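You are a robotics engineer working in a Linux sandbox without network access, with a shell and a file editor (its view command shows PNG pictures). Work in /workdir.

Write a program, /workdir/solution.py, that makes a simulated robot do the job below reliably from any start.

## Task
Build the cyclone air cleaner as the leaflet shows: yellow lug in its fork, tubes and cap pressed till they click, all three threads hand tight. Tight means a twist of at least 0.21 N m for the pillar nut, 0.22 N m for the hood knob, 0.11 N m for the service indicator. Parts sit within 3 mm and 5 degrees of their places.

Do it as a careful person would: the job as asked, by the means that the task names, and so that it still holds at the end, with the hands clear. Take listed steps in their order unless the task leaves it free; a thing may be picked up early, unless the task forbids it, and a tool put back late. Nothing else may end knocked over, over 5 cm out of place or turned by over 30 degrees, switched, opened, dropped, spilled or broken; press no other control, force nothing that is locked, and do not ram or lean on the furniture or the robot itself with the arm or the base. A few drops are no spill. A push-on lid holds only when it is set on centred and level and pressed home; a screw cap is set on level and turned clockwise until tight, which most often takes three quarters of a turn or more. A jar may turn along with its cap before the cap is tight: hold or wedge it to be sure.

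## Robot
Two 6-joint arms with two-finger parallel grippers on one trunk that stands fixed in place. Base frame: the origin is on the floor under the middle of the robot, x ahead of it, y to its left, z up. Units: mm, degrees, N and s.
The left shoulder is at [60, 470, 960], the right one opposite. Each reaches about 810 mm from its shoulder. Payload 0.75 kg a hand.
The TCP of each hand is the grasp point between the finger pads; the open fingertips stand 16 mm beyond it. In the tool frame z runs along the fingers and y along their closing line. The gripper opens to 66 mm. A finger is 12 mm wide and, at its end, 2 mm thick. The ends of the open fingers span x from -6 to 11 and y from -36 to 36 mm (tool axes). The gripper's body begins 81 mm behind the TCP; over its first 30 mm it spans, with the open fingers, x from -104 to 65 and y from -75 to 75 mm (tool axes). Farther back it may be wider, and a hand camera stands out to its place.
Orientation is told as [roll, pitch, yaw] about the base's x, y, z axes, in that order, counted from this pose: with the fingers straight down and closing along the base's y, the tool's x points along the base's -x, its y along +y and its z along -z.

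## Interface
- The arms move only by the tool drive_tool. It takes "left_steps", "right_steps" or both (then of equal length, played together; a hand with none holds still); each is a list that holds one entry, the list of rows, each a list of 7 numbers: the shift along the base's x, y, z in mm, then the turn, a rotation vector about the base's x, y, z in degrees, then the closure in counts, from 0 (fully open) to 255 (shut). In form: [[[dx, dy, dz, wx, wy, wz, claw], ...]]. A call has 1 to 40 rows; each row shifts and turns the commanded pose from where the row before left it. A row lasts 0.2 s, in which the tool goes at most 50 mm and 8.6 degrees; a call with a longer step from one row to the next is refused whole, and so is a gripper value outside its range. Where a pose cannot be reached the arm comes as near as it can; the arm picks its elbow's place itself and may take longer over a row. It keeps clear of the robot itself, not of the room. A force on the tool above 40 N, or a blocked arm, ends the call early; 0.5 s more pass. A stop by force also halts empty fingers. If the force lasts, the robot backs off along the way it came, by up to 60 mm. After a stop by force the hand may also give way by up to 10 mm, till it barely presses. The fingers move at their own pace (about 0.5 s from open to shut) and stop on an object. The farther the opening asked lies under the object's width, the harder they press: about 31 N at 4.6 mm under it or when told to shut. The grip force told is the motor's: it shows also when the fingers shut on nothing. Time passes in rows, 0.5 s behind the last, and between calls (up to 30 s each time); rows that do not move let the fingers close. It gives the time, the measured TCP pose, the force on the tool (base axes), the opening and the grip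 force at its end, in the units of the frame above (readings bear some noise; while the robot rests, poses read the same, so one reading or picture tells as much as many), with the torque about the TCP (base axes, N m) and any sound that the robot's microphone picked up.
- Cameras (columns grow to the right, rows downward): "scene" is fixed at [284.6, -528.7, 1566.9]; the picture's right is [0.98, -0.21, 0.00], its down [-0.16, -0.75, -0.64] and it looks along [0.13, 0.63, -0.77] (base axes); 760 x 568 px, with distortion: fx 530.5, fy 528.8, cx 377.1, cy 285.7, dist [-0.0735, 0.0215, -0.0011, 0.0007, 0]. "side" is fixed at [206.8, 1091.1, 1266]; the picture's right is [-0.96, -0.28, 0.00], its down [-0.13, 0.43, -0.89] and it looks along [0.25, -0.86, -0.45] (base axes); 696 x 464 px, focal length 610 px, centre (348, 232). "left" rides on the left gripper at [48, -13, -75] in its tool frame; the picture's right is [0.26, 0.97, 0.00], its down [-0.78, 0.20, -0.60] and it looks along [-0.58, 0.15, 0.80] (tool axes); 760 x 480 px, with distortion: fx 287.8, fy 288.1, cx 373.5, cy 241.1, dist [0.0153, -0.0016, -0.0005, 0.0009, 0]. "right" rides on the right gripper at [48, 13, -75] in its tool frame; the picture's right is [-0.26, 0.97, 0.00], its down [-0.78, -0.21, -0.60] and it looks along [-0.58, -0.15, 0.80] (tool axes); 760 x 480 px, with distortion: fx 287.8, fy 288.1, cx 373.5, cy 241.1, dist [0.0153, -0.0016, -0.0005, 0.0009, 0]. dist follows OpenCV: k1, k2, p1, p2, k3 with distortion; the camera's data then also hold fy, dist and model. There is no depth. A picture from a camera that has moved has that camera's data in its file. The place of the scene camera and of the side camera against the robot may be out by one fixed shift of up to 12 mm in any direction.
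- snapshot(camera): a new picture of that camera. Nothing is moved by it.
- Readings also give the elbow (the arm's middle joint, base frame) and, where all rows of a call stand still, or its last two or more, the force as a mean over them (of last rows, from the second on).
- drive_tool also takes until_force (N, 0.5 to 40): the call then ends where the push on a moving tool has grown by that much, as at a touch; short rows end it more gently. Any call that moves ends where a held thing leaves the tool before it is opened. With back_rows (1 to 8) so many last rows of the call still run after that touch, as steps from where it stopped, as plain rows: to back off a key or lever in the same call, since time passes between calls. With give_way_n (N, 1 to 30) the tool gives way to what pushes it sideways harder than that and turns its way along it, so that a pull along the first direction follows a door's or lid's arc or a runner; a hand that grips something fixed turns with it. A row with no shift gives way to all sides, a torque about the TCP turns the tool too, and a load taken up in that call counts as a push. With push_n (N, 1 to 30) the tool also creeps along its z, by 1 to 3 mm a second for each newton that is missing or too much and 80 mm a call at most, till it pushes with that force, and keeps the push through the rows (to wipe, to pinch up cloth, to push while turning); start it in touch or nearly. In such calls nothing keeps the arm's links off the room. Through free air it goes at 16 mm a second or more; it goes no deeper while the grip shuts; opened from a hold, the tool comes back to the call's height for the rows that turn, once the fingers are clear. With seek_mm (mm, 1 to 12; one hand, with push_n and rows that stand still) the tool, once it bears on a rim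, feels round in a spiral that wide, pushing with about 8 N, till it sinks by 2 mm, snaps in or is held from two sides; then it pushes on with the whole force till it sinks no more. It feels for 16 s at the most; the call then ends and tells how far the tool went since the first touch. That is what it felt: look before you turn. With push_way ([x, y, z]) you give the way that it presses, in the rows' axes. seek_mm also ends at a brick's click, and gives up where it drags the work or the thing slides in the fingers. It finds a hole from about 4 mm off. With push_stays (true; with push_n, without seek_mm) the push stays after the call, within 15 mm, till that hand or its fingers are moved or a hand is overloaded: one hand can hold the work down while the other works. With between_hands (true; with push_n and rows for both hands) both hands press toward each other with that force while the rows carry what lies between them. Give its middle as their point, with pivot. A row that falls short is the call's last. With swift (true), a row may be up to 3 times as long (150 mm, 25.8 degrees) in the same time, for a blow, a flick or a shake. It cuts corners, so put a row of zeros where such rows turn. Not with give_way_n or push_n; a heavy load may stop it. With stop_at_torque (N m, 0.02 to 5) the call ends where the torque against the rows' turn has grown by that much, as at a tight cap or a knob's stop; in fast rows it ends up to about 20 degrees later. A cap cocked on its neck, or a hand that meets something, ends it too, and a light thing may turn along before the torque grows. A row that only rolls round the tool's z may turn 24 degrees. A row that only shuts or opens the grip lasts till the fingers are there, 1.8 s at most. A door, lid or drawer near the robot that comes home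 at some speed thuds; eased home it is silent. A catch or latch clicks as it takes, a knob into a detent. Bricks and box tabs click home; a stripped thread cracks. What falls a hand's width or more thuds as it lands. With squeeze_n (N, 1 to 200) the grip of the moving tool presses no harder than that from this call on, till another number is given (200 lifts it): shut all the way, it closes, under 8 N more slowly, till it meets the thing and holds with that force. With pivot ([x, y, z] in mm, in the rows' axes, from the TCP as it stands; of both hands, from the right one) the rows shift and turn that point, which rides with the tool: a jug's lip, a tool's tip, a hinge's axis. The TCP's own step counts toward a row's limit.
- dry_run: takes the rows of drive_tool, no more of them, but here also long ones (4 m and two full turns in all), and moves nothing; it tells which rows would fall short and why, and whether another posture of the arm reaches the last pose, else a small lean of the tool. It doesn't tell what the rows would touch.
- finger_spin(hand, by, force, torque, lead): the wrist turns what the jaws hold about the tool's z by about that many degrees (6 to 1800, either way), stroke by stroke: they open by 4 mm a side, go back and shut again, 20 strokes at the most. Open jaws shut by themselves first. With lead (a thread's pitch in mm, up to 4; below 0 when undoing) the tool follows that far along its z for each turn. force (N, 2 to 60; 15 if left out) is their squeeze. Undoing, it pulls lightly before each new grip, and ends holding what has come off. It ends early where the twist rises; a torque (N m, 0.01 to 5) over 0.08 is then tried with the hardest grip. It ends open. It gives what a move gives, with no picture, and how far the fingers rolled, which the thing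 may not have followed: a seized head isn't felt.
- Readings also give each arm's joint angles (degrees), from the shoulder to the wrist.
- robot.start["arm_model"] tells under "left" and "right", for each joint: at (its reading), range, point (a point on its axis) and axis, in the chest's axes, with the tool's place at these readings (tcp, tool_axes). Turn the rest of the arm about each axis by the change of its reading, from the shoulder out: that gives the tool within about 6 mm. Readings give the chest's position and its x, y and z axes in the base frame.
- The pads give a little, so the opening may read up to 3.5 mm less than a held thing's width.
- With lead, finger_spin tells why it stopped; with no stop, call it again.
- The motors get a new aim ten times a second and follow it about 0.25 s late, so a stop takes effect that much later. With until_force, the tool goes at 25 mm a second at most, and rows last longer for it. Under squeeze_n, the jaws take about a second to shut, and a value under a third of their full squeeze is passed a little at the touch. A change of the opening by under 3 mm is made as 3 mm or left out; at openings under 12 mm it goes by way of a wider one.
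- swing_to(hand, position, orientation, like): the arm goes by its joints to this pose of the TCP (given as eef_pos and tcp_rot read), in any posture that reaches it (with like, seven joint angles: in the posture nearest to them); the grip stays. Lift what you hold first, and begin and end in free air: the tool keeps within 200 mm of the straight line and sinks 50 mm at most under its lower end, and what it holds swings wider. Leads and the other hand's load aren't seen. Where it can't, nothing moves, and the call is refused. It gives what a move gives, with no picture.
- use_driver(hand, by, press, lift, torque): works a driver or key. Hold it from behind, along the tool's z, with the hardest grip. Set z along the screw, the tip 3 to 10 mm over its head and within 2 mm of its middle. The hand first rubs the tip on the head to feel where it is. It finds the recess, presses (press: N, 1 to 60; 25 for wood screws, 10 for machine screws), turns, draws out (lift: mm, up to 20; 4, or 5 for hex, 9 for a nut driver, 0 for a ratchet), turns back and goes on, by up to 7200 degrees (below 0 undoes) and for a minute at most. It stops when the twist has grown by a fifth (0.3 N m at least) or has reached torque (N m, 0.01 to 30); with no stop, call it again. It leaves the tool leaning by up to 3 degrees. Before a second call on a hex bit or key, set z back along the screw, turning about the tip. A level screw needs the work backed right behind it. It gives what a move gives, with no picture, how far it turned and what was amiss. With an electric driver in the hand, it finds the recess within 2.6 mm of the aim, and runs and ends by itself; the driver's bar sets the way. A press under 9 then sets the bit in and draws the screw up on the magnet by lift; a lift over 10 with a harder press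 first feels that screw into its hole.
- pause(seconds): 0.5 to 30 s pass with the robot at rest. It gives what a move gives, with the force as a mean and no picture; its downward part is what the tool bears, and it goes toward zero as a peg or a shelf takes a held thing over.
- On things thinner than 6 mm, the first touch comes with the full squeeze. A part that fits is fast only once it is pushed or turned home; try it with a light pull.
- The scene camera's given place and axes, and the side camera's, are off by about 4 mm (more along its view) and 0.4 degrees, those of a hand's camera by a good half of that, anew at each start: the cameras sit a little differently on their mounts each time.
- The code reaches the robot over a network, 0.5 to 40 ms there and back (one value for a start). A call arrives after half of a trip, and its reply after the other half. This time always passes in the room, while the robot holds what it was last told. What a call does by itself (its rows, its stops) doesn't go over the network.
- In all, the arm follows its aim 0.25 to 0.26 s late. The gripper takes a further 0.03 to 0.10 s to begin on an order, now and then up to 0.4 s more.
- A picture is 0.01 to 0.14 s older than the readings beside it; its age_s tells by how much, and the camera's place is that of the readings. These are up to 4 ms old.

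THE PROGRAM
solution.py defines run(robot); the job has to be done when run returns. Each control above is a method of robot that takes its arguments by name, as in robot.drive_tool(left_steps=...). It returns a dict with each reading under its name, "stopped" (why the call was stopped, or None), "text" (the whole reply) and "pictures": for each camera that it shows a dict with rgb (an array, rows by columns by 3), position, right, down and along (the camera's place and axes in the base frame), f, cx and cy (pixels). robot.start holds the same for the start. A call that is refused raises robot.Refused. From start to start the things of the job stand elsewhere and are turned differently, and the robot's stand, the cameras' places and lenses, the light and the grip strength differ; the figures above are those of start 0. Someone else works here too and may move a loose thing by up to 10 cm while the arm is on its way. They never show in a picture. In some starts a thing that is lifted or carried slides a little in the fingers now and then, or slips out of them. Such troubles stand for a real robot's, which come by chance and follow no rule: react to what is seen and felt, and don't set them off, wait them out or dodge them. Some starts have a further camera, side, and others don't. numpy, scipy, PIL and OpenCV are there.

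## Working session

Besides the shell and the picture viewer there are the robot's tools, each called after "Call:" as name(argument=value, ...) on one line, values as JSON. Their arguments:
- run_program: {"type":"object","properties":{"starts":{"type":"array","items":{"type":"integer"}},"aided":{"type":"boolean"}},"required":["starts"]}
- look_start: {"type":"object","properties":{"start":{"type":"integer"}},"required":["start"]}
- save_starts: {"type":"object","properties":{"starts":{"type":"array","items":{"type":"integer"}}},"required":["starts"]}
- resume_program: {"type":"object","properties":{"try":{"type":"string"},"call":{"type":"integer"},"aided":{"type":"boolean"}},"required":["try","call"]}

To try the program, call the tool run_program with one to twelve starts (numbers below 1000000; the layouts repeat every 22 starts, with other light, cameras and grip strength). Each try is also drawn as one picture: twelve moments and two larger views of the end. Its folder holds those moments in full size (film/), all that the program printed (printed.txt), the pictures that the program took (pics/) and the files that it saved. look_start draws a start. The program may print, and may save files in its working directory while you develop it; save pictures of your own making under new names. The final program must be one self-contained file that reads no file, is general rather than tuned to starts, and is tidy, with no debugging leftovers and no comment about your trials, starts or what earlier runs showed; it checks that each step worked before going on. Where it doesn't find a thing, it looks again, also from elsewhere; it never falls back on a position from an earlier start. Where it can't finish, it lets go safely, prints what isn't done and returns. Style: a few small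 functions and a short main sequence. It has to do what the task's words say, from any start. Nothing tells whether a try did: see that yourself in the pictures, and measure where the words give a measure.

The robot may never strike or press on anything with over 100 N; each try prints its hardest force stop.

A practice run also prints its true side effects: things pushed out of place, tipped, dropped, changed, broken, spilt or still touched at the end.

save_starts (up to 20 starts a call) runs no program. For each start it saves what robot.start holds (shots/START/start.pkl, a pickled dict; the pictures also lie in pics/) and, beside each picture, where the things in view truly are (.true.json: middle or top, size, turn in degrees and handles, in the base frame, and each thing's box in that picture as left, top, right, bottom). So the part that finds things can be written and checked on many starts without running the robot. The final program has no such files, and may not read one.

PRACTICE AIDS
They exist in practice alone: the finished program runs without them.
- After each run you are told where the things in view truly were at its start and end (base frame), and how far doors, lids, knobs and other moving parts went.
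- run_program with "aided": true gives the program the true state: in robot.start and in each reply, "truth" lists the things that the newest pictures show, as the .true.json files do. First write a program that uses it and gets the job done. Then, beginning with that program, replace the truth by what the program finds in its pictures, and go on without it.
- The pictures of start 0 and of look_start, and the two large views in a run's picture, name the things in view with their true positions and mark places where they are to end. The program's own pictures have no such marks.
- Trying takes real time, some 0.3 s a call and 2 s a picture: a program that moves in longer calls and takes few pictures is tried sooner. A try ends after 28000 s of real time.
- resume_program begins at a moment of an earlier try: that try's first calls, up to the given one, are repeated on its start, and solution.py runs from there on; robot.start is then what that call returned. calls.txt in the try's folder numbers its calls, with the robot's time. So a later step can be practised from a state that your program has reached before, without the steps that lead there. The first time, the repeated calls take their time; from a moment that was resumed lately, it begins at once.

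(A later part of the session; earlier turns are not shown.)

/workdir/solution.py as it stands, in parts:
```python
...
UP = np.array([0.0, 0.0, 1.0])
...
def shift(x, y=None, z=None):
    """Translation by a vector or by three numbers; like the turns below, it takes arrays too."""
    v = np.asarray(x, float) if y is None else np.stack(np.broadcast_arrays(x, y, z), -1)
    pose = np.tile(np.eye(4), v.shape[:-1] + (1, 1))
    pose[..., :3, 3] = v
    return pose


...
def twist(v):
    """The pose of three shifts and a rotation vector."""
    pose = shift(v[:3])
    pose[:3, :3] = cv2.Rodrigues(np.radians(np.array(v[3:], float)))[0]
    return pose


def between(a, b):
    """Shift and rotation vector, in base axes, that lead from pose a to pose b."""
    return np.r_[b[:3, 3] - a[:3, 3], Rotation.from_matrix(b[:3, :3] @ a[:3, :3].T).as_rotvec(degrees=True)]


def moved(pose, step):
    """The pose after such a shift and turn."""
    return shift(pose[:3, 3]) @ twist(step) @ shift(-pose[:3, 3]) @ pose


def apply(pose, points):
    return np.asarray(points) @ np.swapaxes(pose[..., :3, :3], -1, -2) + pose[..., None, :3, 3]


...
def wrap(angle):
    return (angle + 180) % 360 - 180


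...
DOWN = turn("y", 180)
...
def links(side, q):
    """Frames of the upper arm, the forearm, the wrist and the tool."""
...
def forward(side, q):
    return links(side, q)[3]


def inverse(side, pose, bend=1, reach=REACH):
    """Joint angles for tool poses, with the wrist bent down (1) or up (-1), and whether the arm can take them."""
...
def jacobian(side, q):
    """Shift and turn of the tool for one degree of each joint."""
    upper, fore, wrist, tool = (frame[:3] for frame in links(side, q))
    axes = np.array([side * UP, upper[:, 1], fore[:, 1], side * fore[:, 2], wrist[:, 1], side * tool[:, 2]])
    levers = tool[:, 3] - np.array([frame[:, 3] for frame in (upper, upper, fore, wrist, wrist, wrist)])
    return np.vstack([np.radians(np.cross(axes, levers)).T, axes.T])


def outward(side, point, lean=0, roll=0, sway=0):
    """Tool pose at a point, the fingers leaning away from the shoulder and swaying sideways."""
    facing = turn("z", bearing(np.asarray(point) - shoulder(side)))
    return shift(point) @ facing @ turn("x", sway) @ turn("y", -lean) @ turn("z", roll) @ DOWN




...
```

View /workdir/v/a.png

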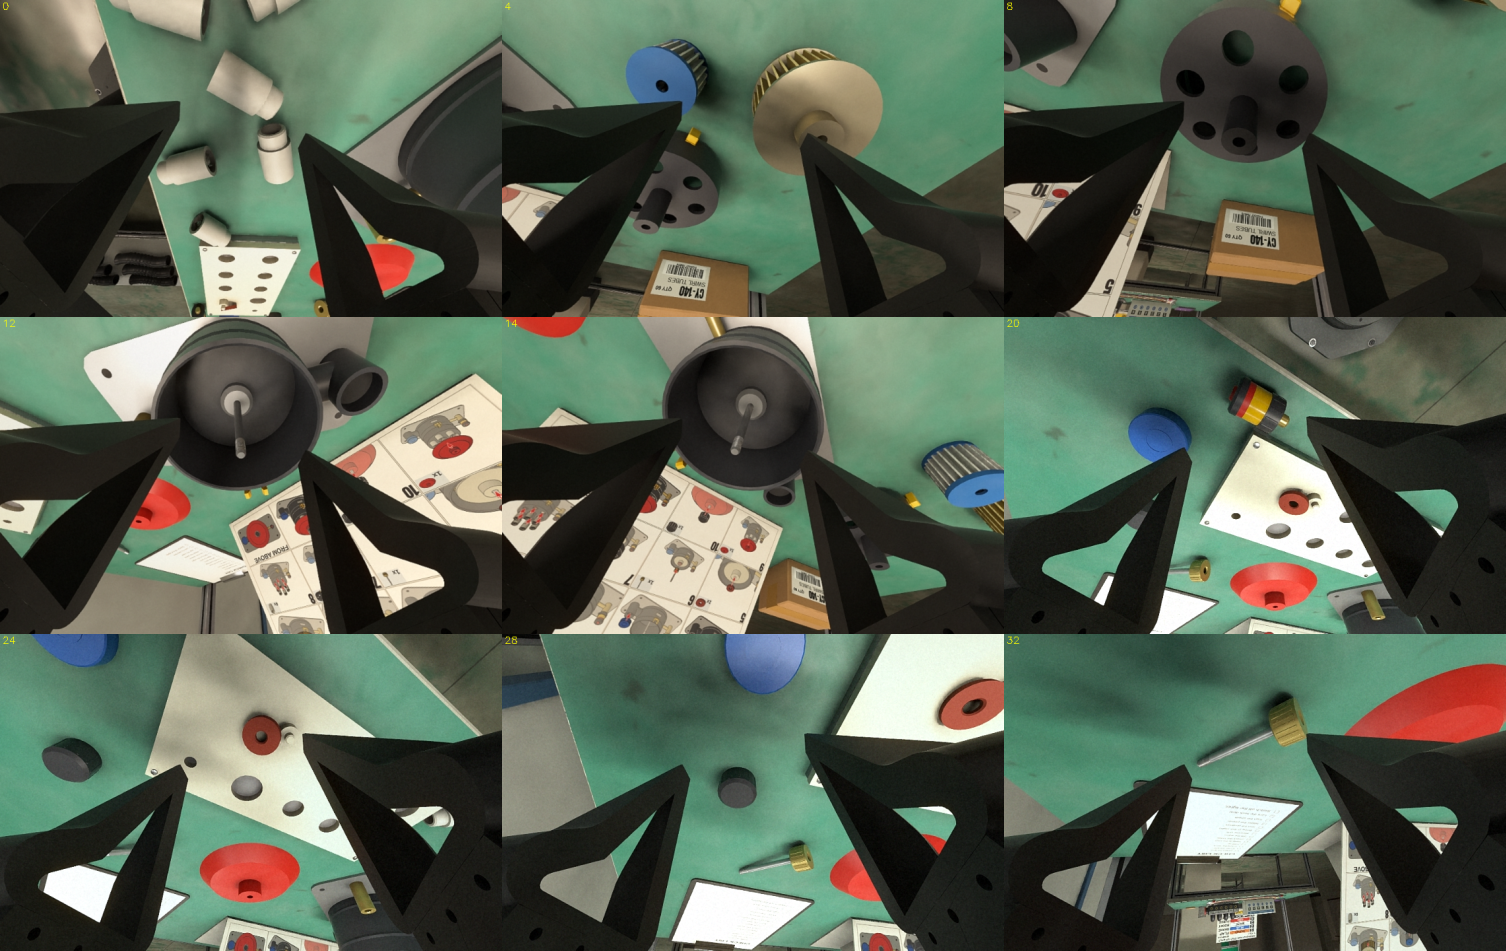

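```bash
cd /workdir/dev; cat > src/40_arm.py <<'E'


# ---------------------------------------------------------------- arms

def gravity(side, q, load=0.0):
    """Joint torques (N m) from the weight of the arm and of a load (kg)."""
    upper, fore, wrist, tool = links(side, q)
    axes = jacobian(side, q)[3:].T
    joints = np.array([frame[:3, 3] for frame in (upper, upper, fore, wrist, wrist, wrist)])
    masses = ((1, 0.8, joints[1:3].mean(0)), (2, 0.7, joints[2:4].mean(0)),
              (5, 0.9, apply(tool, [-5, 0, -110])), (5, load, tool[:3, 3]))
    return sum((np.arange(6) <= last) * kg * (np.cross(at - joints, -0.00981 * UP) * axes).sum(1)
               for last, kg, at in masses)


class Arm:
    """One arm. `read` is what the motors tell, `q` the true joint angles, `aim` what the motors were told."""

    def __init__(self, robot, name):
        self.robot, self.name = robot, name
        self.side = 1 if name == "right" else -1
        self.offset = np.zeros(6)
        self.mount = twist(MOUNTS[name])
        self.slack = np.zeros((3, 6))
        self.claw, self.load = 0.0, 0.0
        self.update(robot.start)
        self.aim = self.read

    @property
    def q(self):
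        return self.read + self.offset

    @property
    def pose(self):
        return forward(self.side, self.q)

    def update(self, reply):
        told = {key[len(self.name) + 1:]: value for key, value in reply.items() if key.startswith(self.name)}
        rough = np.delete(told["joint angles"], 2)
        tool = shift(told["eef_pos"])
        tool[:3, :3] = Rotation.from_euler("xyz", told["tcp_rot"], degrees=True).as_matrix()
        weight = np.array([1, 1, 1, 2, 2, 2])
        miss = between(forward(self.side, rough), tool @ DOWN) * weight
        slope = jacobian(self.side, rough) * weight[:, None]
        self.read = rough + np.linalg.solve(slope.T @ slope + 4 * np.eye(6), slope.T @ miss)
        self.gap = told["finger_gap"]
        self.force = np.array(told.get("mean force", told["wrist_force"]))
        self.reply = reply
        return reply

    def friction(self, q):
        """Middle and half width of the band within which each joint rests off its aim."""
        torque = gravity(self.side, q, self.load)
        return torque * [0, 0.15, 0.135, 1.5, 0.7, 0], abs(torque) * [0, 0.1, 0.15, 0, 0, 0] + [0.22, 0, 0, 0.2, 0.3, 0.3]

    def swing(self, q):
        """Go by the joints to these true angles."""
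        aim = q - self.offset - self.friction(q)[0]
        pose = forward(self.side, aim)
        angles = Rotation.from_matrix((pose @ DOWN)[:3, :3]).as_euler("xyz", degrees=True)
        self.update(self.robot.swing_to(hand=self.name, position=pose[:3, 3].tolist(), orientation=angles.tolist(),
                                        like=np.insert(aim, 2, 0).tolist()))
        self.aim = aim

    def send(self, aims, **options):
        """Drive through a list of joint aims, a row for each."""
        rows = []
        for a, b in itertools.pairwise(forward(self.side, [self.aim, *aims])):
            step = between(a, b)
            pieces = int(max(norm(step[:3]) / 48, norm(step[3:]) / 8.3)) + 1
            rows += [[*(step / pieces).tolist(), self.claw]] * pieces
        for first in range(0, len(rows), 40):
            self.update(self.robot.drive_tool(**{self.name + "_steps": [rows[first:first + 40]]}, **options))
            if self.reply["stopped"]:
                self.aim = self.read
                return False
        self.aim = aims[-1]
        return True

    def glide(self, goal, step=30, rest=0, **options):
        """Move straight to a pose, leading each joint by its friction, and learn from what is left over."""
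        start, q = self.pose, self.q
        way = between(start, goal)
        count = int(max(norm(way[:3]) / step, norm(way[3:]) / 6)) + 1
        lead, sense, aims = self.aim - q, np.zeros(6, int), []
        for i in range(count):
            last, q = q, inverse(self.side, moved(start, way * (i + 1) / count), np.sign(q[4]))[0]
            q = last + wrap(q - last)
            sense = np.where(abs(q - last) > [0.04, 0.04, 0.06, 0.15, 0.1, 0.3], np.sign(q - last), sense).astype(int)
            sag, band = self.friction(q)
            lead = np.where(sense, sense * band - sag + self.slack[sense, range(6)] - self.offset, lead)
            aims.append(q + lead)
        arrived = self.send(aims + aims[-1:] * rest, **options)
        if arrived:
            self.slack[sense, range(6)] += np.clip(0.6 * (q - self.q), -0.3, 0.3) * abs(sense)
        return arrived

    def settle(self, goal, within=1.0, step=30):
        """Glide to a pose and correct until the tool is there."""
        for _ in range(6):
            if not self.glide(goal, step) or norm(between(self.pose, goal) * [1, 1, 0.7, 0.7, 0.7, 0.3]) < within:
                break

    def grip(self, gap, **options):
        self.claw = float(np.clip(255 * (1 - gap / 66), 0, 255))
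        self.send([self.aim], **options)

    def rest(self, seconds=0.5):
        self.update(self.robot.pause(seconds=seconds))

    def look(self):
        self.rest()
        return View(self, self.robot.snapshot(camera=self.name)["pictures"][self.name])
E
cat > src/30_vision.py <<'E'


# ---------------------------------------------------------------- pictures

MOUNTS = {"left": (48, -13, -75, -31.174, -23.975, 72.481), "right": (48, 13, -75, -25.718, -33.359, 100.843)}


class View:
    def __init__(self, arm, picture):
        self.arm, self.read, self.gap, self.picture = arm, arm.read, arm.gap, picture
E
cat > e1.py <<'E'

import pickle
SURVEY = {
    "left": [(320,680,950,15,-135,-15),(430,180,1090,15,-135,25),(300,540,1070,0,-95,15),(470,470,1050,-20,-70,5),(230,600,1130,-10,-10,-25),(270,210,1070,-10,25,10),(470,410,1020,30,90,-25),(560,280,1040,10,100,-20),(250,310,1070,25,125,-5),(530,590,1110,30,140,15)],
    "right": [(460,-410,1110,-10,135,20),(520,-120,980,25,140,-10),(360,-400,1000,15,110,-10),(460,-370,960,20,50,20),(450,-330,1110,-5,40,-20),(240,-360,1130,0,-10,5),(440,-160,1070,10,-65,25),(270,-210,1080,30,-55,-10),(450,-370,1020,25,-135,25),(430,-10,940,30,-135,-5)]}
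def run(robot):
    arms=[Arm(robot,n) for n in('left','right')];log=[]
    park=lambda a:a.swing(inverse(a.side,outward(a.side,(260,-520*a.side,1080)))[0])
    park(arms[1])
    for a in arms:
        for v in SURVEY[a.name]:
            q,ok=inverse(a.side,outward(a.side,v[:3],*v[3:]));assert ok,(v,q)
            a.swing(q);a.rest();r=robot.snapshot(camera=a.name);p=dict(r['pictures'][a.name]);p['rgb']=cv2.imencode('.png',p['rgb'])[1]
            log.append(dict(name=a.name,read=a.read,aim=a.aim,gap=a.gap,pic=p,truth=r.get('truth'),time=a.reply['time']))
        park(a)
    print('time',a.reply['time'])
    pickle.dump(log,open('log.pkl','wb'))
E
cat src/*.py e1.py > ../solution.py; python --version; df -h /workdir | tail -1
```

```text
Python 3.13.15
/dev/vda        252G  2.0G   80G   3% /
```

Call:
run_program(starts=[0], aided=true)

```text
start 0: the program ran to its end; ended at 68 s after 63 calls; force stops 0; side effects: none; picture: runs/008_start0/film.png
truly, at the start (base frame, mm): cleaner canister middle [602.0, 262.0, 794.0], turned 57.0 degrees; safety element middle [514.0, 507.0, 769.0], turned -169.0 degrees; main element middle [487.0, 630.0, 782.0], turned 91.0 degrees; sealing washer middle [394.0, -118.0, 765.0], turned -81.0 degrees; cyclone head middle [647.0, 532.0, 786.0], turned -97.0 degrees; rain hood middle [607.0, -1.0, 758.0], turned -87.0 degrees; pillar nut middle [621.0, -179.0, 751.0], turned -130.0 degrees; hood knob middle [505.0, -251.0, 751.0], turned 6.0 degrees; service indicator middle [330.0, -194.0, 754.0], turned 91.0 degrees; transit cap middle [397.0, -257.0, 747.0], turned 86.0 degrees; swirl tube middle [346.0, 214.0, 752.0], turned -68.0 degrees; swirl tube middle [409.0, 343.0, 752.0], turned -57.0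 degrees; swirl tube middle [366.0, 115.0, 752.0], turned 45.0 degrees; swirl tube middle [346.0, 328.0, 752.0], turned -101.0 degrees; swirl tube middle [422.0, 236.0, 753.0], turned 178.0 degrees; swirl tube middle [394.0, 286.0, 753.0], turned 44.0 degrees
truly, at the end (base frame, mm): cleaner canister middle [602.0, 262.0, 794.0], turned 57.0 degrees; safety element middle [514.0, 507.0, 769.0], turned -169.0 degrees; main element middle [487.0, 630.0, 782.0], turned 91.0 degrees; sealing washer middle [394.0, -118.0, 765.0], turned -81.0 degrees; cyclone head middle [647.0, 532.0, 786.0], turned -97.0 degrees; rain hood middle [607.0, -1.0, 758.0], turned -87.0 degrees; pillar nut middle [621.0, -179.0, 751.0], turned -130.0 degrees; hood knob middle [505.0, -251.0, 751.0], turned 6.0 degrees; service indicator middle [330.0, -194.0, 754.0], turned 91.0 degrees; transit cap middle [397.0, -257.0, 747.0], turned 86.0 degrees; swirl tube middle [346.0, 214.0, 752.0], turned -68.0 degrees; swirl tube middle [409.0, 343.0, 752.0], turned -57.0 degrees; swirl tube middle [366.0, 115.0, 752.0], turned 45.0 degrees; swirl tube middle [346.0, 328.0, 752.0], turned -101.0 degrees; swirl tube middle [422.0, 236.0, 753.0], turned 178.0 degrees; swirl tube middle [394.0, 286.0, 753.0], turned 44.0 degrees
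time 68.4
```

Call:
run_program(starts=[1,2,3,4,5,6,7,8,9,10,11], aided=true)

```text
start 1: the program ran to its end; ended at 70 s after 63 calls; force stops 0; side effects: none; picture: runs/009_start1/film.png
truly, at the start (base frame, mm): cleaner canister middle [533.0, 202.0, 794.0], turned -91.0 degrees; safety element middle [373.0, 519.0, 769.0], turned -161.0 degrees; main element middle [372.0, 235.0, 782.0], turned 96.0 degrees; sealing washer middle [423.0, -190.0, 760.0], turned -67.0 degrees; cyclone head middle [639.0, 549.0, 786.0], turned -129.0 degrees; rain hood middle [615.0, -65.0, 758.0], turned -90.0 degrees; pillar nut middle [419.0, 118.0, 752.0], turned -92.0 degrees; hood knob middle [522.0, -271.0, 751.0], turned 170.0 degrees; service indicator middle [319.0, 38.0, 754.0], turned 4.0 degrees; transit cap middle [641.0, -218.0, 747.0], turned -35.0 degrees; swirl tube middle [322.0, -82.0, 752.0], turned -177.0 degrees; swirl tube middle [501.0, -37.0, 753.0], turned 158.0 degrees; swirl tube middle [320.0, -10.0, 752.0], turned -135.0 degrees; swirl tube middle [645.0, 92.0, 753.0], turned -59.0 degrees; swirl tube middle [432.0, -297.0, 753.0], turned 130.0 degrees; swirl tube middle [333.0, -274.0, 753.0], turned 75.0 degrees
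truly, at the end (base frame, mm): cleaner canister middle [533.0, 202.0, 794.0], turned -91.0 degrees; safety element middle [373.0, 519.0, 769.0], turned -161.0 degrees; main element middle [372.0, 235.0, 782.0], turned 96.0 degrees; sealing washer middle [423.0, -190.0, 760.0], turned -67.0 degrees; cyclone head middle [639.0, 549.0, 786.0], turned -129.0 degrees; rain hood middle [615.0, -65.0, 758.0], turned -90.0 degrees; pillar nut middle [419.0, 118.0, 752.0], turned -92.0 degrees; hood knob middle [522.0, -271.0, 751.0], turned 170.0 degrees; service indicator middle [319.0, 38.0, 754.0], turned 4.0 degrees; transit cap middle [641.0, -218.0, 747.0], turned -35.0 degrees; swirl tube middle [322.0, -82.0, 752.0], turned -177.0 degrees; swirl tube middle [501.0, -37.0, 753.0], turned 158.0 degrees; swirl tube middle [320.0, -10.0, 752.0], turned -135.0 degrees; swirl tube middle [645.0, 92.0, 753.0], turned -59.0 degrees; swirl tube middle [432.0, -297.0, 753.0], turned 130.0 degrees; swirl tube middle [333.0, -274.0, 753.0], turned 75.0 degrees
time 69.6

start 2: the program ran to its end; ended at 67 s after 63 calls; force stops 0; side effects: none; picture: runs/009_start2/film.png
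truly, at the start (base frame, mm): cleaner canister middle [577.0, 213.0, 794.0], turned 169.0 degrees; safety element middle [336.0, 285.0, 769.0], turned 165.0 degrees; main element middle [412.0, 495.0, 782.0], turned -103.0 degrees; sealing washer middle [383.0, -150.0, 768.0], turned -90.0 degrees; cyclone head middle [614.0, 479.0, 786.0], turned -64.0 degrees; rain hood middle [615.0, -65.0, 758.0], turned -90.0 degrees; pillar nut middle [331.0, -132.0, 750.0], turned -142.0 degrees; hood knob middle [505.0, -313.0, 758.0], turned -3.0 degrees; service indicator middle [382.0, -38.0, 773.0], turned -66.0 degrees; transit cap middle [535.0, -337.0, 747.0], turned -175.0 degrees; swirl tube middle [479.0, 63.0, 752.0], turned 59.0 degrees; swirl tube middle [326.0, -21.0, 752.0], turned 44.0 degrees; swirl tube middle [617.0, -187.0, 752.0], turned -119.0 degrees; swirl tube middle [591.0, 76.0, 752.0], turned -2.0 degrees; swirl tube middle [312.0, -245.0, 752.0], turned 138.0 degrees; swirl tube middle [382.0, 144.0, 753.0], turned 107.0 degrees
truly, at the end (base frame, mm): cleaner canister middle [577.0, 213.0, 794.0], turned 169.0 degrees; safety element middle [336.0, 285.0, 769.0], turned 165.0 degrees; main element middle [412.0, 495.0, 782.0], turned -103.0 degrees; sealing washer middle [383.0, -150.0, 768.0], turned -90.0 degrees; cyclone head middle [614.0, 479.0, 786.0], turned -64.0 degrees; rain hood middle [615.0, -65.0, 758.0], turned -90.0 degrees; pillar nut middle [331.0, -132.0, 750.0], turned -142.0 degrees; hood knob middle [505.0, -313.0, 758.0], turned -3.0 degrees; service indicator middle [382.0, -38.0, 773.0], turned -66.0 degrees; transit cap middle [535.0, -337.0, 747.0], turned -175.0 degrees; swirl tube middle [479.0, 63.0,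 752.0], turned 59.0 degrees; swirl tube middle [326.0, -21.0, 752.0], turned 44.0 degrees; swirl tube middle [617.0, -187.0, 752.0], turned -119.0 degrees; swirl tube middle [591.0, 76.0, 752.0], turned -2.0 degrees; swirl tube middle [312.0, -245.0, 752.0], turned 138.0 degrees; swirl tube middle [382.0, 144.0, 753.0], turned 107.0 degrees
time 67.2

start 3: the program ran to its end; ended at 68 s after 63 calls; force stops 0; side effects: none; picture: runs/009_start3/film.png
truly, at the start (base frame, mm): cleaner canister middle [621.0, 195.0, 794.0], turned -88.0 degrees; safety element middle [453.0, 316.0, 769.0], turned -60.0 degrees; main element middle [441.0, 619.0, 782.0], turned 173.0 degrees; sealing washer middle [446.0, -90.0, 760.0], turned -74.0 degrees; cyclone head middle [636.0, 464.0, 786.0], turned 85.0 degrees; rain hood middle [665.0, -65.0, 758.0], turned -90.0 degrees; pillar nut middle [502.0, -293.0, 751.0], turned 2.0 degrees; hood knob middle [580.0, -301.0, 751.0], turned 72.0 degrees; service indicator middle [497.0, -153.0, 773.0], turned -13.0 degrees; transit cap middle [659.0, -220.0, 747.0], turned 31.0 degrees; swirl tube middle [374.0, 18.0, 752.0], turned -142.0 degrees; swirl tube middle [434.0, 189.0, 752.0], turned -104.0 degrees; swirl tube middle [422.0, 127.0, 752.0], turned 45.0 degrees; swirl tube middle [369.0, 86.0, 752.0], turned 67.0 degrees; swirl tube middle [582.0, -5.0, 752.0], turned -5.0 degrees; swirl tube middle [479.0, 134.0, 753.0], turned -114.0 degrees
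truly, at the end (base frame, mm): cleaner canister middle [621.0, 195.0, 794.0], turned -88.0 degrees; safety element middle [453.0, 316.0, 769.0], turned -60.0 degrees; main element middle [441.0, 619.0, 782.0], turned 173.0 degrees; sealing washer middle [446.0, -90.0, 760.0], turned -74.0 degrees; cyclone head middle [636.0, 464.0, 786.0], turned 85.0 degrees; rain hood middle [665.0, -65.0, 758.0], turned -90.0 degrees; pillar nut middle [502.0, -293.0, 751.0], turned 2.0 degrees; hood knob middle [580.0, -301.0, 751.0], turned 72.0 degrees; service indicator middle [497.0, -153.0, 773.0], turned -13.0 degrees; transit cap middle [659.0, -220.0, 747.0], turned 31.0 degrees; swirl tube middle [374.0, 18.0, 752.0], turned -142.0 degrees; swirl tube middle [434.0, 189.0, 752.0], turned -104.0 degrees; swirl tube middle [422.0, 127.0, 752.0], turned 45.0 degrees; swirl tube middle [369.0, 86.0, 752.0], turned 67.0 degrees; swirl tube middle [582.0, -5.0, 752.0], turned -5.0 degrees; swirl tube middle [479.0, 134.0, 753.0], turned -114.0 degrees
time 67.8

start 4: the program ran to its end; ended at 68 s after 63 calls; force stops 0; side effects: none; picture: runs/009_start4/film.png
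truly, at the start (base frame, mm): cleaner canister middle [556.0, 197.0, 794.0], turned 135.0 degrees; safety element middle [363.0, 512.0, 769.0], turned -33.0 degrees; main element middle [427.0, 665.0, 782.0], turned -97.0 degrees; sealing washer middle [383.0, -150.0, 768.0], turned -90.0 degrees; cyclone head middle [638.0, 475.0, 786.0], turned 167.0 degrees; rain hood middle [615.0, -65.0, 758.0], turned -90.0 degrees; pillar nut middle [329.0, -300.0, 749.0], turned -92.0 degrees; hood knob middle [616.0, -298.0, 758.0], turned -88.0 degrees; service indicator middle [317.0, -160.0, 754.0], turned 178.0 degrees; transit cap middle [565.0, -291.0, 747.0], turned 11.0 degrees; swirl tube middle [512.0, -166.0, 752.0], turned -26.0 degrees; swirl tube middle [385.0, -93.0, 773.0], turned -112.0 degrees; swirl tube middle [310.0, 218.0, 752.0], turned -177.0 degrees; swirl tube middle [352.0, 278.0, 752.0], turned -115.0 degrees; swirl tube middle [315.0, 142.0, 753.0], turned 27.0 degrees; swirl tube middle [644.0, -185.0, 753.0], turned -101.0 degrees
truly, at the end (base frame, mm): cleaner canister middle [556.0, 197.0, 794.0], turned 135.0 degrees; safety element middle [363.0, 512.0, 769.0], turned -33.0 degrees; main element middle [427.0, 665.0, 782.0], turned -97.0 degrees; sealing washer middle [383.0, -150.0, 768.0], turned -90.0 degrees; cyclone head middle [638.0, 475.0, 786.0], turned 167.0 degrees; rain hood middle [615.0, -65.0, 758.0], turned -90.0 degrees; pillar nut middle [329.0, -300.0, 749.0], turned -92.0 degrees; hood knob middle [616.0, -298.0, 758.0], turned -88.0 degrees; service indicator middle [317.0, -160.0, 754.0], turned 178.0 degrees; transit cap middle [565.0, -291.0, 747.0], turned 11.0 degrees; swirl tube middle [512.0, -166.0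, 752.0], turned -26.0 degrees; swirl tube middle [385.0, -93.0, 773.0], turned -112.0 degrees; swirl tube middle [310.0, 218.0, 752.0], turned -177.0 degrees; swirl tube middle [352.0, 278.0, 752.0], turned -115.0 degrees; swirl tube middle [315.0, 142.0, 753.0], turned 27.0 degrees; swirl tube middle [644.0, -185.0, 753.0], turned -101.0 degrees
time 68.0

start 5: the program ran to its end; ended at 67 s after 63 calls; force stops 0; side effects: none; picture: runs/009_start5/film.png
truly, at the start (base frame, mm): cleaner canister middle [537.0, 150.0, 794.0], turned -90.0 degrees; safety element middle [399.0, 415.0, 769.0], turned 126.0 degrees; main element middle [377.0, 266.0, 782.0], turned -23.0 degrees; sealing washer middle [383.0, -200.0, 768.0], turned -90.0 degrees; cyclone head middle [630.0, 482.0, 786.0], turned -121.0 degrees; rain hood middle [615.0, -115.0, 758.0], turned -90.0 degrees; pillar nut middle [501.0, -223.0, 750.0], turned 49.0 degrees; hood knob middle [574.0, -314.0, 751.0], turned -13.0 degrees; service indicator middle [327.0, -305.0, 754.0], turned -14.0 degrees; transit cap middle [641.0, -255.0, 747.0], turned -50.0 degrees; swirl tube middle [653.0, 113.0, 752.0], turned 125.0 degrees; swirl tube middle [370.0, 2.0, 752.0], turned -90.0 degrees; swirl tube middle [401.0, 103.0, 752.0], turned -158.0 degrees; swirl tube middle [353.0, 67.0, 752.0], turned -13.0 degrees; swirl tube middle [423.0, 22.0, 753.0], turned -125.0 degrees; swirl tube middle [317.0, -51.0, 753.0], turned 16.0 degrees
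truly, at the end (base frame, mm): cleaner canister middle [537.0, 150.0, 794.0], turned -90.0 degrees; safety element middle [399.0, 415.0, 769.0], turned 126.0 degrees; main element middle [377.0, 266.0, 782.0], turned -23.0 degrees; sealing washer middle [383.0, -200.0, 768.0], turned -90.0 degrees; cyclone head middle [630.0, 482.0, 786.0], turned -121.0 degrees; rain hood middle [615.0, -115.0, 758.0], turned -90.0 degrees; pillar nut middle [501.0, -223.0, 750.0], turned 49.0 degrees; hood knob middle [574.0, -314.0, 751.0], turned -13.0 degrees; service indicator middle [327.0, -305.0, 754.0], turned -14.0 degrees; transit cap middle [641.0, -255.0, 747.0], turned -50.0 degrees; swirl tube middle [653.0, 113.0, 752.0], turned 125.0 degrees; swirl tube middle [370.0, 2.0, 752.0], turned -90.0 degrees; swirl tube middle [401.0, 103.0, 752.0], turned -158.0 degrees; swirl tube middle [353.0, 67.0, 752.0], turned -13.0 degrees; swirl tube middle [423.0, 22.0, 753.0], turned -125.0 degrees; swirl tube middle [317.0, -51.0, 753.0], turned 16.0 degrees
time 67.3

start 6: the program ran to its end; ended at 69 s after 63 calls; force stops 0; side effects: none; picture: runs/009_start6/film.png
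truly, at the start (base frame, mm): cleaner canister middle [522.0, 196.0, 794.0], turned -74.0 degrees; safety element middle [420.0, 405.0, 769.0], turned 65.0 degrees; main element middle [434.0, 546.0, 782.0], turned 19.0 degrees; sealing washer middle [333.0, -150.0, 768.0], turned -89.0 degrees; cyclone head middle [615.0, 507.0, 786.0], turned 80.0 degrees; rain hood middle [548.0, -61.0, 758.0], turned -90.0 degrees; pillar nut middle [442.0, 58.0, 752.0], turned -69.0 degrees; hood knob middle [573.0, -243.0, 751.0], turned -20.0 degrees; service indicator middle [481.0, -263.0, 754.0], turned 74.0 degrees; transit cap middle [345.0, -316.0, 747.0], turned 135.0 degrees; swirl tube middle [279.0, -17.0, 752.0], turned -176.0 degrees; swirl tube middle [271.0, 62.0, 752.0], turned -3.0 degrees; swirl tube middle [358.0, 201.0, 752.0], turned -55.0 degrees; swirl tube middle [352.0, 287.0, 752.0], turned -99.0 degrees; swirl tube middle [375.0, 85.0, 752.0], turned -72.0 degrees; swirl tube middle [618.0, -179.0, 753.0], turned 144.0 degrees
truly, at the end (base frame, mm): cleaner canister middle [522.0, 196.0, 794.0], turned -74.0 degrees; safety element middle [420.0, 405.0, 769.0], turned 65.0 degrees; main element middle [434.0, 546.0, 782.0], turned 19.0 degrees; sealing washer middle [333.0, -150.0, 768.0], turned -89.0 degrees; cyclone head middle [615.0, 507.0, 786.0], turned 80.0 degrees; rain hood middle [548.0, -61.0, 758.0], turned -90.0 degrees; pillar nut middle [442.0, 58.0, 752.0], turned -69.0 degrees; hood knob middle [573.0, -243.0, 751.0], turned -20.0 degrees; service indicator middle [481.0, -263.0, 754.0], turned 74.0 degrees; transit cap middle [345.0, -316.0, 747.0], turned 135.0 degrees; swirl tube middle [279.0, -17.0, 752.0], turned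 -176.0 degrees; swirl tube middle [271.0, 62.0, 752.0], turned -3.0 degrees; swirl tube middle [358.0, 201.0, 752.0], turned -55.0 degrees; swirl tube middle [352.0, 287.0, 752.0], turned -99.0 degrees; swirl tube middle [375.0, 85.0, 752.0], turned -72.0 degrees; swirl tube middle [618.0, -179.0, 753.0], turned 144.0 degrees
time 69.0

start 7: the program ran to its end; ended at 69 s after 63 calls; force stops 0; side effects: none; picture: runs/009_start7/film.png
truly, at the start (base frame, mm): cleaner canister middle [603.0, 150.0, 794.0], turned 113.0 degrees; safety element middle [419.0, 259.0, 769.0], turned -1.0 degrees; main element middle [443.0, 522.0, 782.0], turned 164.0 degrees; sealing washer middle [400.0, -218.0, 760.0], turned -76.0 degrees; cyclone head middle [641.0, 436.0, 786.0], turned 84.0 degrees; rain hood middle [585.0, -112.0, 758.0], turned -93.0 degrees; pillar nut middle [346.0, 36.0, 751.0], turned 74.0 degrees; hood knob middle [328.0, -198.0, 751.0], turned -22.0 degrees; service indicator middle [329.0, -63.0, 754.0], turned -174.0 degrees; transit cap middle [628.0, -266.0, 747.0], turned -94.0 degrees; swirl tube middle [306.0, -317.0, 752.0], turned -151.0 degrees; swirl tube middle [457.0, -319.0, 752.0], turned -20.0 degrees; swirl tube middle [387.0, 190.0, 752.0], turned 77.0 degrees; swirl tube middle [522.0, -257.0, 752.0], turned -40.0 degrees; swirl tube middle [397.0, -318.0, 753.0], turned -130.0 degrees; swirl tube middle [580.0, -336.0, 753.0], turned -160.0 degrees
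truly, at the end (base frame, mm): cleaner canister middle [603.0, 150.0, 794.0], turned 113.0 degrees; safety element middle [419.0, 259.0, 769.0], turned -1.0 degrees; main element middle [443.0, 522.0, 782.0], turned 164.0 degrees; sealing washer middle [400.0, -218.0, 760.0], turned -76.0 degrees; cyclone head middle [641.0, 436.0, 786.0], turned 84.0 degrees; rain hood middle [585.0, -112.0, 758.0], turned -93.0 degrees; pillar nut middle [346.0, 36.0, 751.0], turned 74.0 degrees; hood knob middle [328.0, -198.0, 751.0], turned -22.0 degrees; service indicator middle [329.0, -63.0, 754.0], turned -174.0 degrees; transit cap middle [628.0, -266.0, 747.0], turned -94.0 degrees; swirl tube middle [306.0, -317.0, 752.0], turned -151.0 degrees; swirl tube middle [457.0, -319.0, 752.0], turned -20.0 degrees; swirl tube middle [387.0, 190.0, 752.0], turned 77.0 degrees; swirl tube middle [522.0, -257.0, 752.0], turned -40.0 degrees; swirl tube middle [397.0, -318.0, 753.0], turned -130.0 degrees; swirl tube middle [580.0, -336.0, 753.0], turned -160.0 degrees
time 68.9

start 8: the program ran to its end; ended at 68 s after 63 calls; force stops 0; side effects: none; picture: runs/009_start8/film.png
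truly, at the start (base frame, mm): cleaner canister middle [579.0, 225.0, 794.0], turned -74.0 degrees; safety element middle [367.0, 458.0, 769.0], turned 131.0 degrees; main element middle [401.0, 588.0, 782.0], turned 51.0 degrees; sealing washer middle [412.0, -207.0, 760.0], turned -85.0 degrees; cyclone head middle [610.0, 512.0, 786.0], turned -17.0 degrees; rain hood middle [615.0, -65.0, 758.0], turned -90.0 degrees; pillar nut middle [313.0, -2.0, 751.0], turned -166.0 degrees; hood knob middle [606.0, -238.0, 751.0], turned -150.0 degrees; service indicator middle [335.0, -66.0, 754.0], turned 4.0 degrees; transit cap middle [512.0, -315.0, 747.0], turned 106.0 degrees; swirl tube middle [506.0, -16.0, 752.0], turned 16.0 degrees; swirl tube middle [332.0, -119.0, 752.0], turned 173.0 degrees; swirl tube middle [421.0, 78.0, 752.0], turned 35.0 degrees; swirl tube middle [363.0, 159.0, 752.0], turned -131.0 degrees; swirl tube middle [496.0, -131.0, 753.0], turned 165.0 degrees; swirl tube middle [322.0, -214.0, 753.0], turned 94.0 degrees
truly, at the end (base frame, mm): cleaner canister middle [579.0, 225.0, 794.0], turned -74.0 degrees; safety element middle [367.0, 458.0, 769.0], turned 131.0 degrees; main element middle [401.0, 588.0, 782.0], turned 51.0 degrees; sealing washer middle [412.0, -207.0, 760.0], turned -85.0 degrees; cyclone head middle [610.0, 512.0, 786.0], turned -17.0 degrees; rain hood middle [615.0, -65.0, 758.0], turned -90.0 degrees; pillar nut middle [313.0, -2.0, 751.0], turned -166.0 degrees; hood knob middle [606.0, -238.0, 751.0], turned -150.0 degrees; service indicator middle [335.0, -66.0, 754.0], turned 4.0 degrees; transit cap middle [512.0, -315.0, 747.0], turned 106.0 degrees; swirl tube middle [506.0, -16.0, 752.0],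 turned 16.0 degrees; swirl tube middle [332.0, -119.0, 752.0], turned 173.0 degrees; swirl tube middle [421.0, 78.0, 752.0], turned 35.0 degrees; swirl tube middle [363.0, 159.0, 752.0], turned -131.0 degrees; swirl tube middle [496.0, -131.0, 753.0], turned 165.0 degrees; swirl tube middle [322.0, -214.0, 753.0], turned 94.0 degrees
time 68.1

start 9: the program ran to its end; ended at 68 s after 63 calls; force stops 0; side effects: none; picture: runs/009_start9/film.png
truly, at the start (base frame, mm): cleaner canister middle [538.0, 310.0, 794.0], turned -168.0 degrees; safety element middle [411.0, 137.0, 769.0], turned 80.0 degrees; main element middle [294.0, 361.0, 782.0], turned 107.0 degrees; sealing washer middle [333.0, -150.0, 768.0], turned -90.0 degrees; cyclone head middle [574.0, 553.0, 786.0], turned -7.0 degrees; rain hood middle [565.0, -65.0, 758.0], turned -90.0 degrees; pillar nut middle [449.0, -212.0, 750.0], turned 154.0 degrees; hood knob middle [487.0, -274.0, 751.0], turned 57.0 degrees; service indicator middle [365.0, -279.0, 754.0], turned -98.0 degrees; transit cap middle [562.0, -280.0, 747.0], turned 164.0 degrees; swirl tube middle [298.0, 196.0, 752.0], turned -48.0 degrees; swirl tube middle [600.0, 106.0, 752.0], turned 7.0 degrees; swirl tube middle [269.0, -81.0, 752.0], turned -3.0 degrees; swirl tube middle [268.0, -6.0, 752.0], turned 111.0 degrees; swirl tube middle [300.0, 60.0, 753.0], turned 92.0 degrees; swirl tube middle [434.0, 64.0, 753.0], turned -140.0 degrees
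truly, at the end (base frame, mm): cleaner canister middle [538.0, 310.0, 794.0], turned -168.0 degrees; safety element middle [411.0, 137.0, 769.0], turned 80.0 degrees; main element middle [294.0, 361.0, 782.0], turned 107.0 degrees; sealing washer middle [333.0, -150.0, 768.0], turned -90.0 degrees; cyclone head middle [574.0, 553.0, 786.0], turned -7.0 degrees; rain hood middle [565.0, -65.0, 758.0], turned -90.0 degrees; pillar nut middle [449.0, -212.0, 750.0], turned 154.0 degrees; hood knob middle [487.0, -274.0, 751.0], turned 57.0 degrees; service indicator middle [365.0, -279.0, 754.0], turned -98.0 degrees; transit cap middle [562.0, -280.0, 747.0], turned 164.0 degrees; swirl tube middle [298.0, 196.0, 752.0], turned -48.0 degrees; swirl tube middle [600.0, 106.0, 752.0], turned 7.0 degrees; swirl tube middle [269.0, -81.0, 752.0], turned -3.0 degrees; swirl tube middle [268.0, -6.0, 752.0], turned 111.0 degrees; swirl tube middle [300.0, 60.0, 753.0], turned 92.0 degrees; swirl tube middle [434.0, 64.0, 753.0], turned -140.0 degrees
time 67.6

start 10: the program ran to its end; ended at 68 s after 63 calls; force stops 0; side effects: none; picture: runs/009_start10/film.png
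truly, at the start (base frame, mm): cleaner canister middle [586.0, 238.0, 794.0], turned -174.0 degrees; safety element middle [374.0, 327.0, 769.0], turned -119.0 degrees; main element middle [397.0, 464.0, 782.0], turned -18.0 degrees; sealing washer middle [396.0, -191.0, 760.0], turned -79.0 degrees; cyclone head middle [612.0, 484.0, 786.0], turned -163.0 degrees; rain hood middle [623.0, 23.0, 758.0], turned -66.0 degrees; pillar nut middle [399.0, 142.0, 751.0], turned 119.0 degrees; hood knob middle [411.0, -20.0, 769.0], turned 117.0 degrees; service indicator middle [330.0, -246.0, 754.0], turned 92.0 degrees; transit cap middle [642.0, -147.0, 747.0], turned -171.0 degrees; swirl tube middle [324.0, -40.0, 752.0], turned -143.0 degrees; swirl tube middle [311.0, 44.0, 752.0], turned -175.0 degrees; swirl tube middle [426.0, 74.0, 752.0], turned -16.0 degrees; swirl tube middle [503.0, -313.0, 752.0], turned -75.0 degrees; swirl tube middle [370.0, 195.0, 752.0], turned 162.0 degrees; swirl tube middle [379.0, -279.0, 753.0], turned -163.0 degrees
truly, at the end (base frame, mm): cleaner canister middle [586.0, 238.0, 794.0], turned -174.0 degrees; safety element middle [374.0, 327.0, 769.0], turned -119.0 degrees; main element middle [397.0, 464.0, 782.0], turned -18.0 degrees; sealing washer middle [396.0, -191.0, 760.0], turned -79.0 degrees; cyclone head middle [612.0, 484.0, 786.0], turned -163.0 degrees; rain hood middle [623.0, 23.0, 758.0], turned -66.0 degrees; pillar nut middle [399.0, 142.0, 751.0], turned 119.0 degrees; hood knob middle [411.0, -20.0, 769.0], turned 117.0 degrees; service indicator middle [330.0, -246.0, 754.0], turned 92.0 degrees; transit cap middle [642.0, -147.0, 747.0], turned -171.0 degrees; swirl tube middle [324.0, -40.0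, 752.0], turned -143.0 degrees; swirl tube middle [311.0, 44.0, 752.0], turned -175.0 degrees; swirl tube middle [426.0, 74.0, 752.0], turned -16.0 degrees; swirl tube middle [503.0, -313.0, 752.0], turned -75.0 degrees; swirl tube middle [370.0, 195.0, 752.0], turned 162.0 degrees; swirl tube middle [379.0, -279.0, 753.0], turned -163.0 degrees
time 68.1

start 11: the program ran to its end; ended at 67 s after 63 calls; force stops 0; side effects: none; picture: runs/009_start11/film.png
truly, at the start (base frame, mm): cleaner canister middle [555.0, 143.0, 794.0], turned -121.0 degrees; safety element middle [364.0, 215.0, 769.0], turned 89.0 degrees; main element middle [348.0, 454.0, 782.0], turned 169.0 degrees; sealing washer middle [333.0, -200.0, 768.0], turned -90.0 degrees; cyclone head middle [549.0, 414.0, 786.0], turned 86.0 degrees; rain hood middle [565.0, -115.0, 758.0], turned -90.0 degrees; pillar nut middle [447.0, -185.0, 750.0], turned 38.0 degrees; hood knob middle [285.0, 70.0, 751.0], turned -101.0 degrees; service indicator middle [341.0, -341.0, 754.0], turned -152.0 degrees; transit cap middle [597.0, -265.0, 747.0], turned -104.0 degrees; swirl tube middle [514.0, -229.0, 752.0], turned 158.0 degrees; swirl tube middle [443.0, -345.0, 752.0], turned -19.0 degrees; swirl tube middle [284.0, 19.0, 752.0], turned 118.0 degrees; swirl tube middle [326.0, 134.0, 752.0], turned 102.0 degrees; swirl tube middle [395.0, -92.0, 773.0], turned -90.0 degrees; swirl tube middle [449.0, -68.0, 752.0], turned 171.0 degrees
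truly, at the end (base frame, mm): cleaner canister middle [555.0, 143.0, 794.0], turned -121.0 degrees; safety element middle [364.0, 215.0, 769.0], turned 89.0 degrees; main element middle [348.0, 454.0, 782.0], turned 169.0 degrees; sealing washer middle [333.0, -200.0, 768.0], turned -90.0 degrees; cyclone head middle [549.0, 414.0, 786.0], turned 86.0 degrees; rain hood middle [565.0, -115.0, 758.0], turned -90.0 degrees; pillar nut middle [447.0, -185.0, 750.0], turned 38.0 degrees; hood knob middle [285.0, 70.0, 751.0], turned -101.0 degrees; service indicator middle [341.0, -341.0, 754.0], turned -152.0 degrees; transit cap middle [597.0, -265.0, 747.0], turned -104.0 degrees; swirl tube middle [514.0, -229.0, 752.0], turned 158.0 degrees; swirl tube middle [443.0, -345.0, 752.0], turned -19.0 degrees; swirl tube middle [284.0, 19.0, 752.0], turned 118.0 degrees; swirl tube middle [326.0, 134.0, 752.0], turned 102.0 degrees; swirl tube middle [395.0, -92.0, 773.0], turned -90.0 degrees; swirl tube middle [449.0, -68.0, 752.0], turned 171.0 degrees
time 66.9
```

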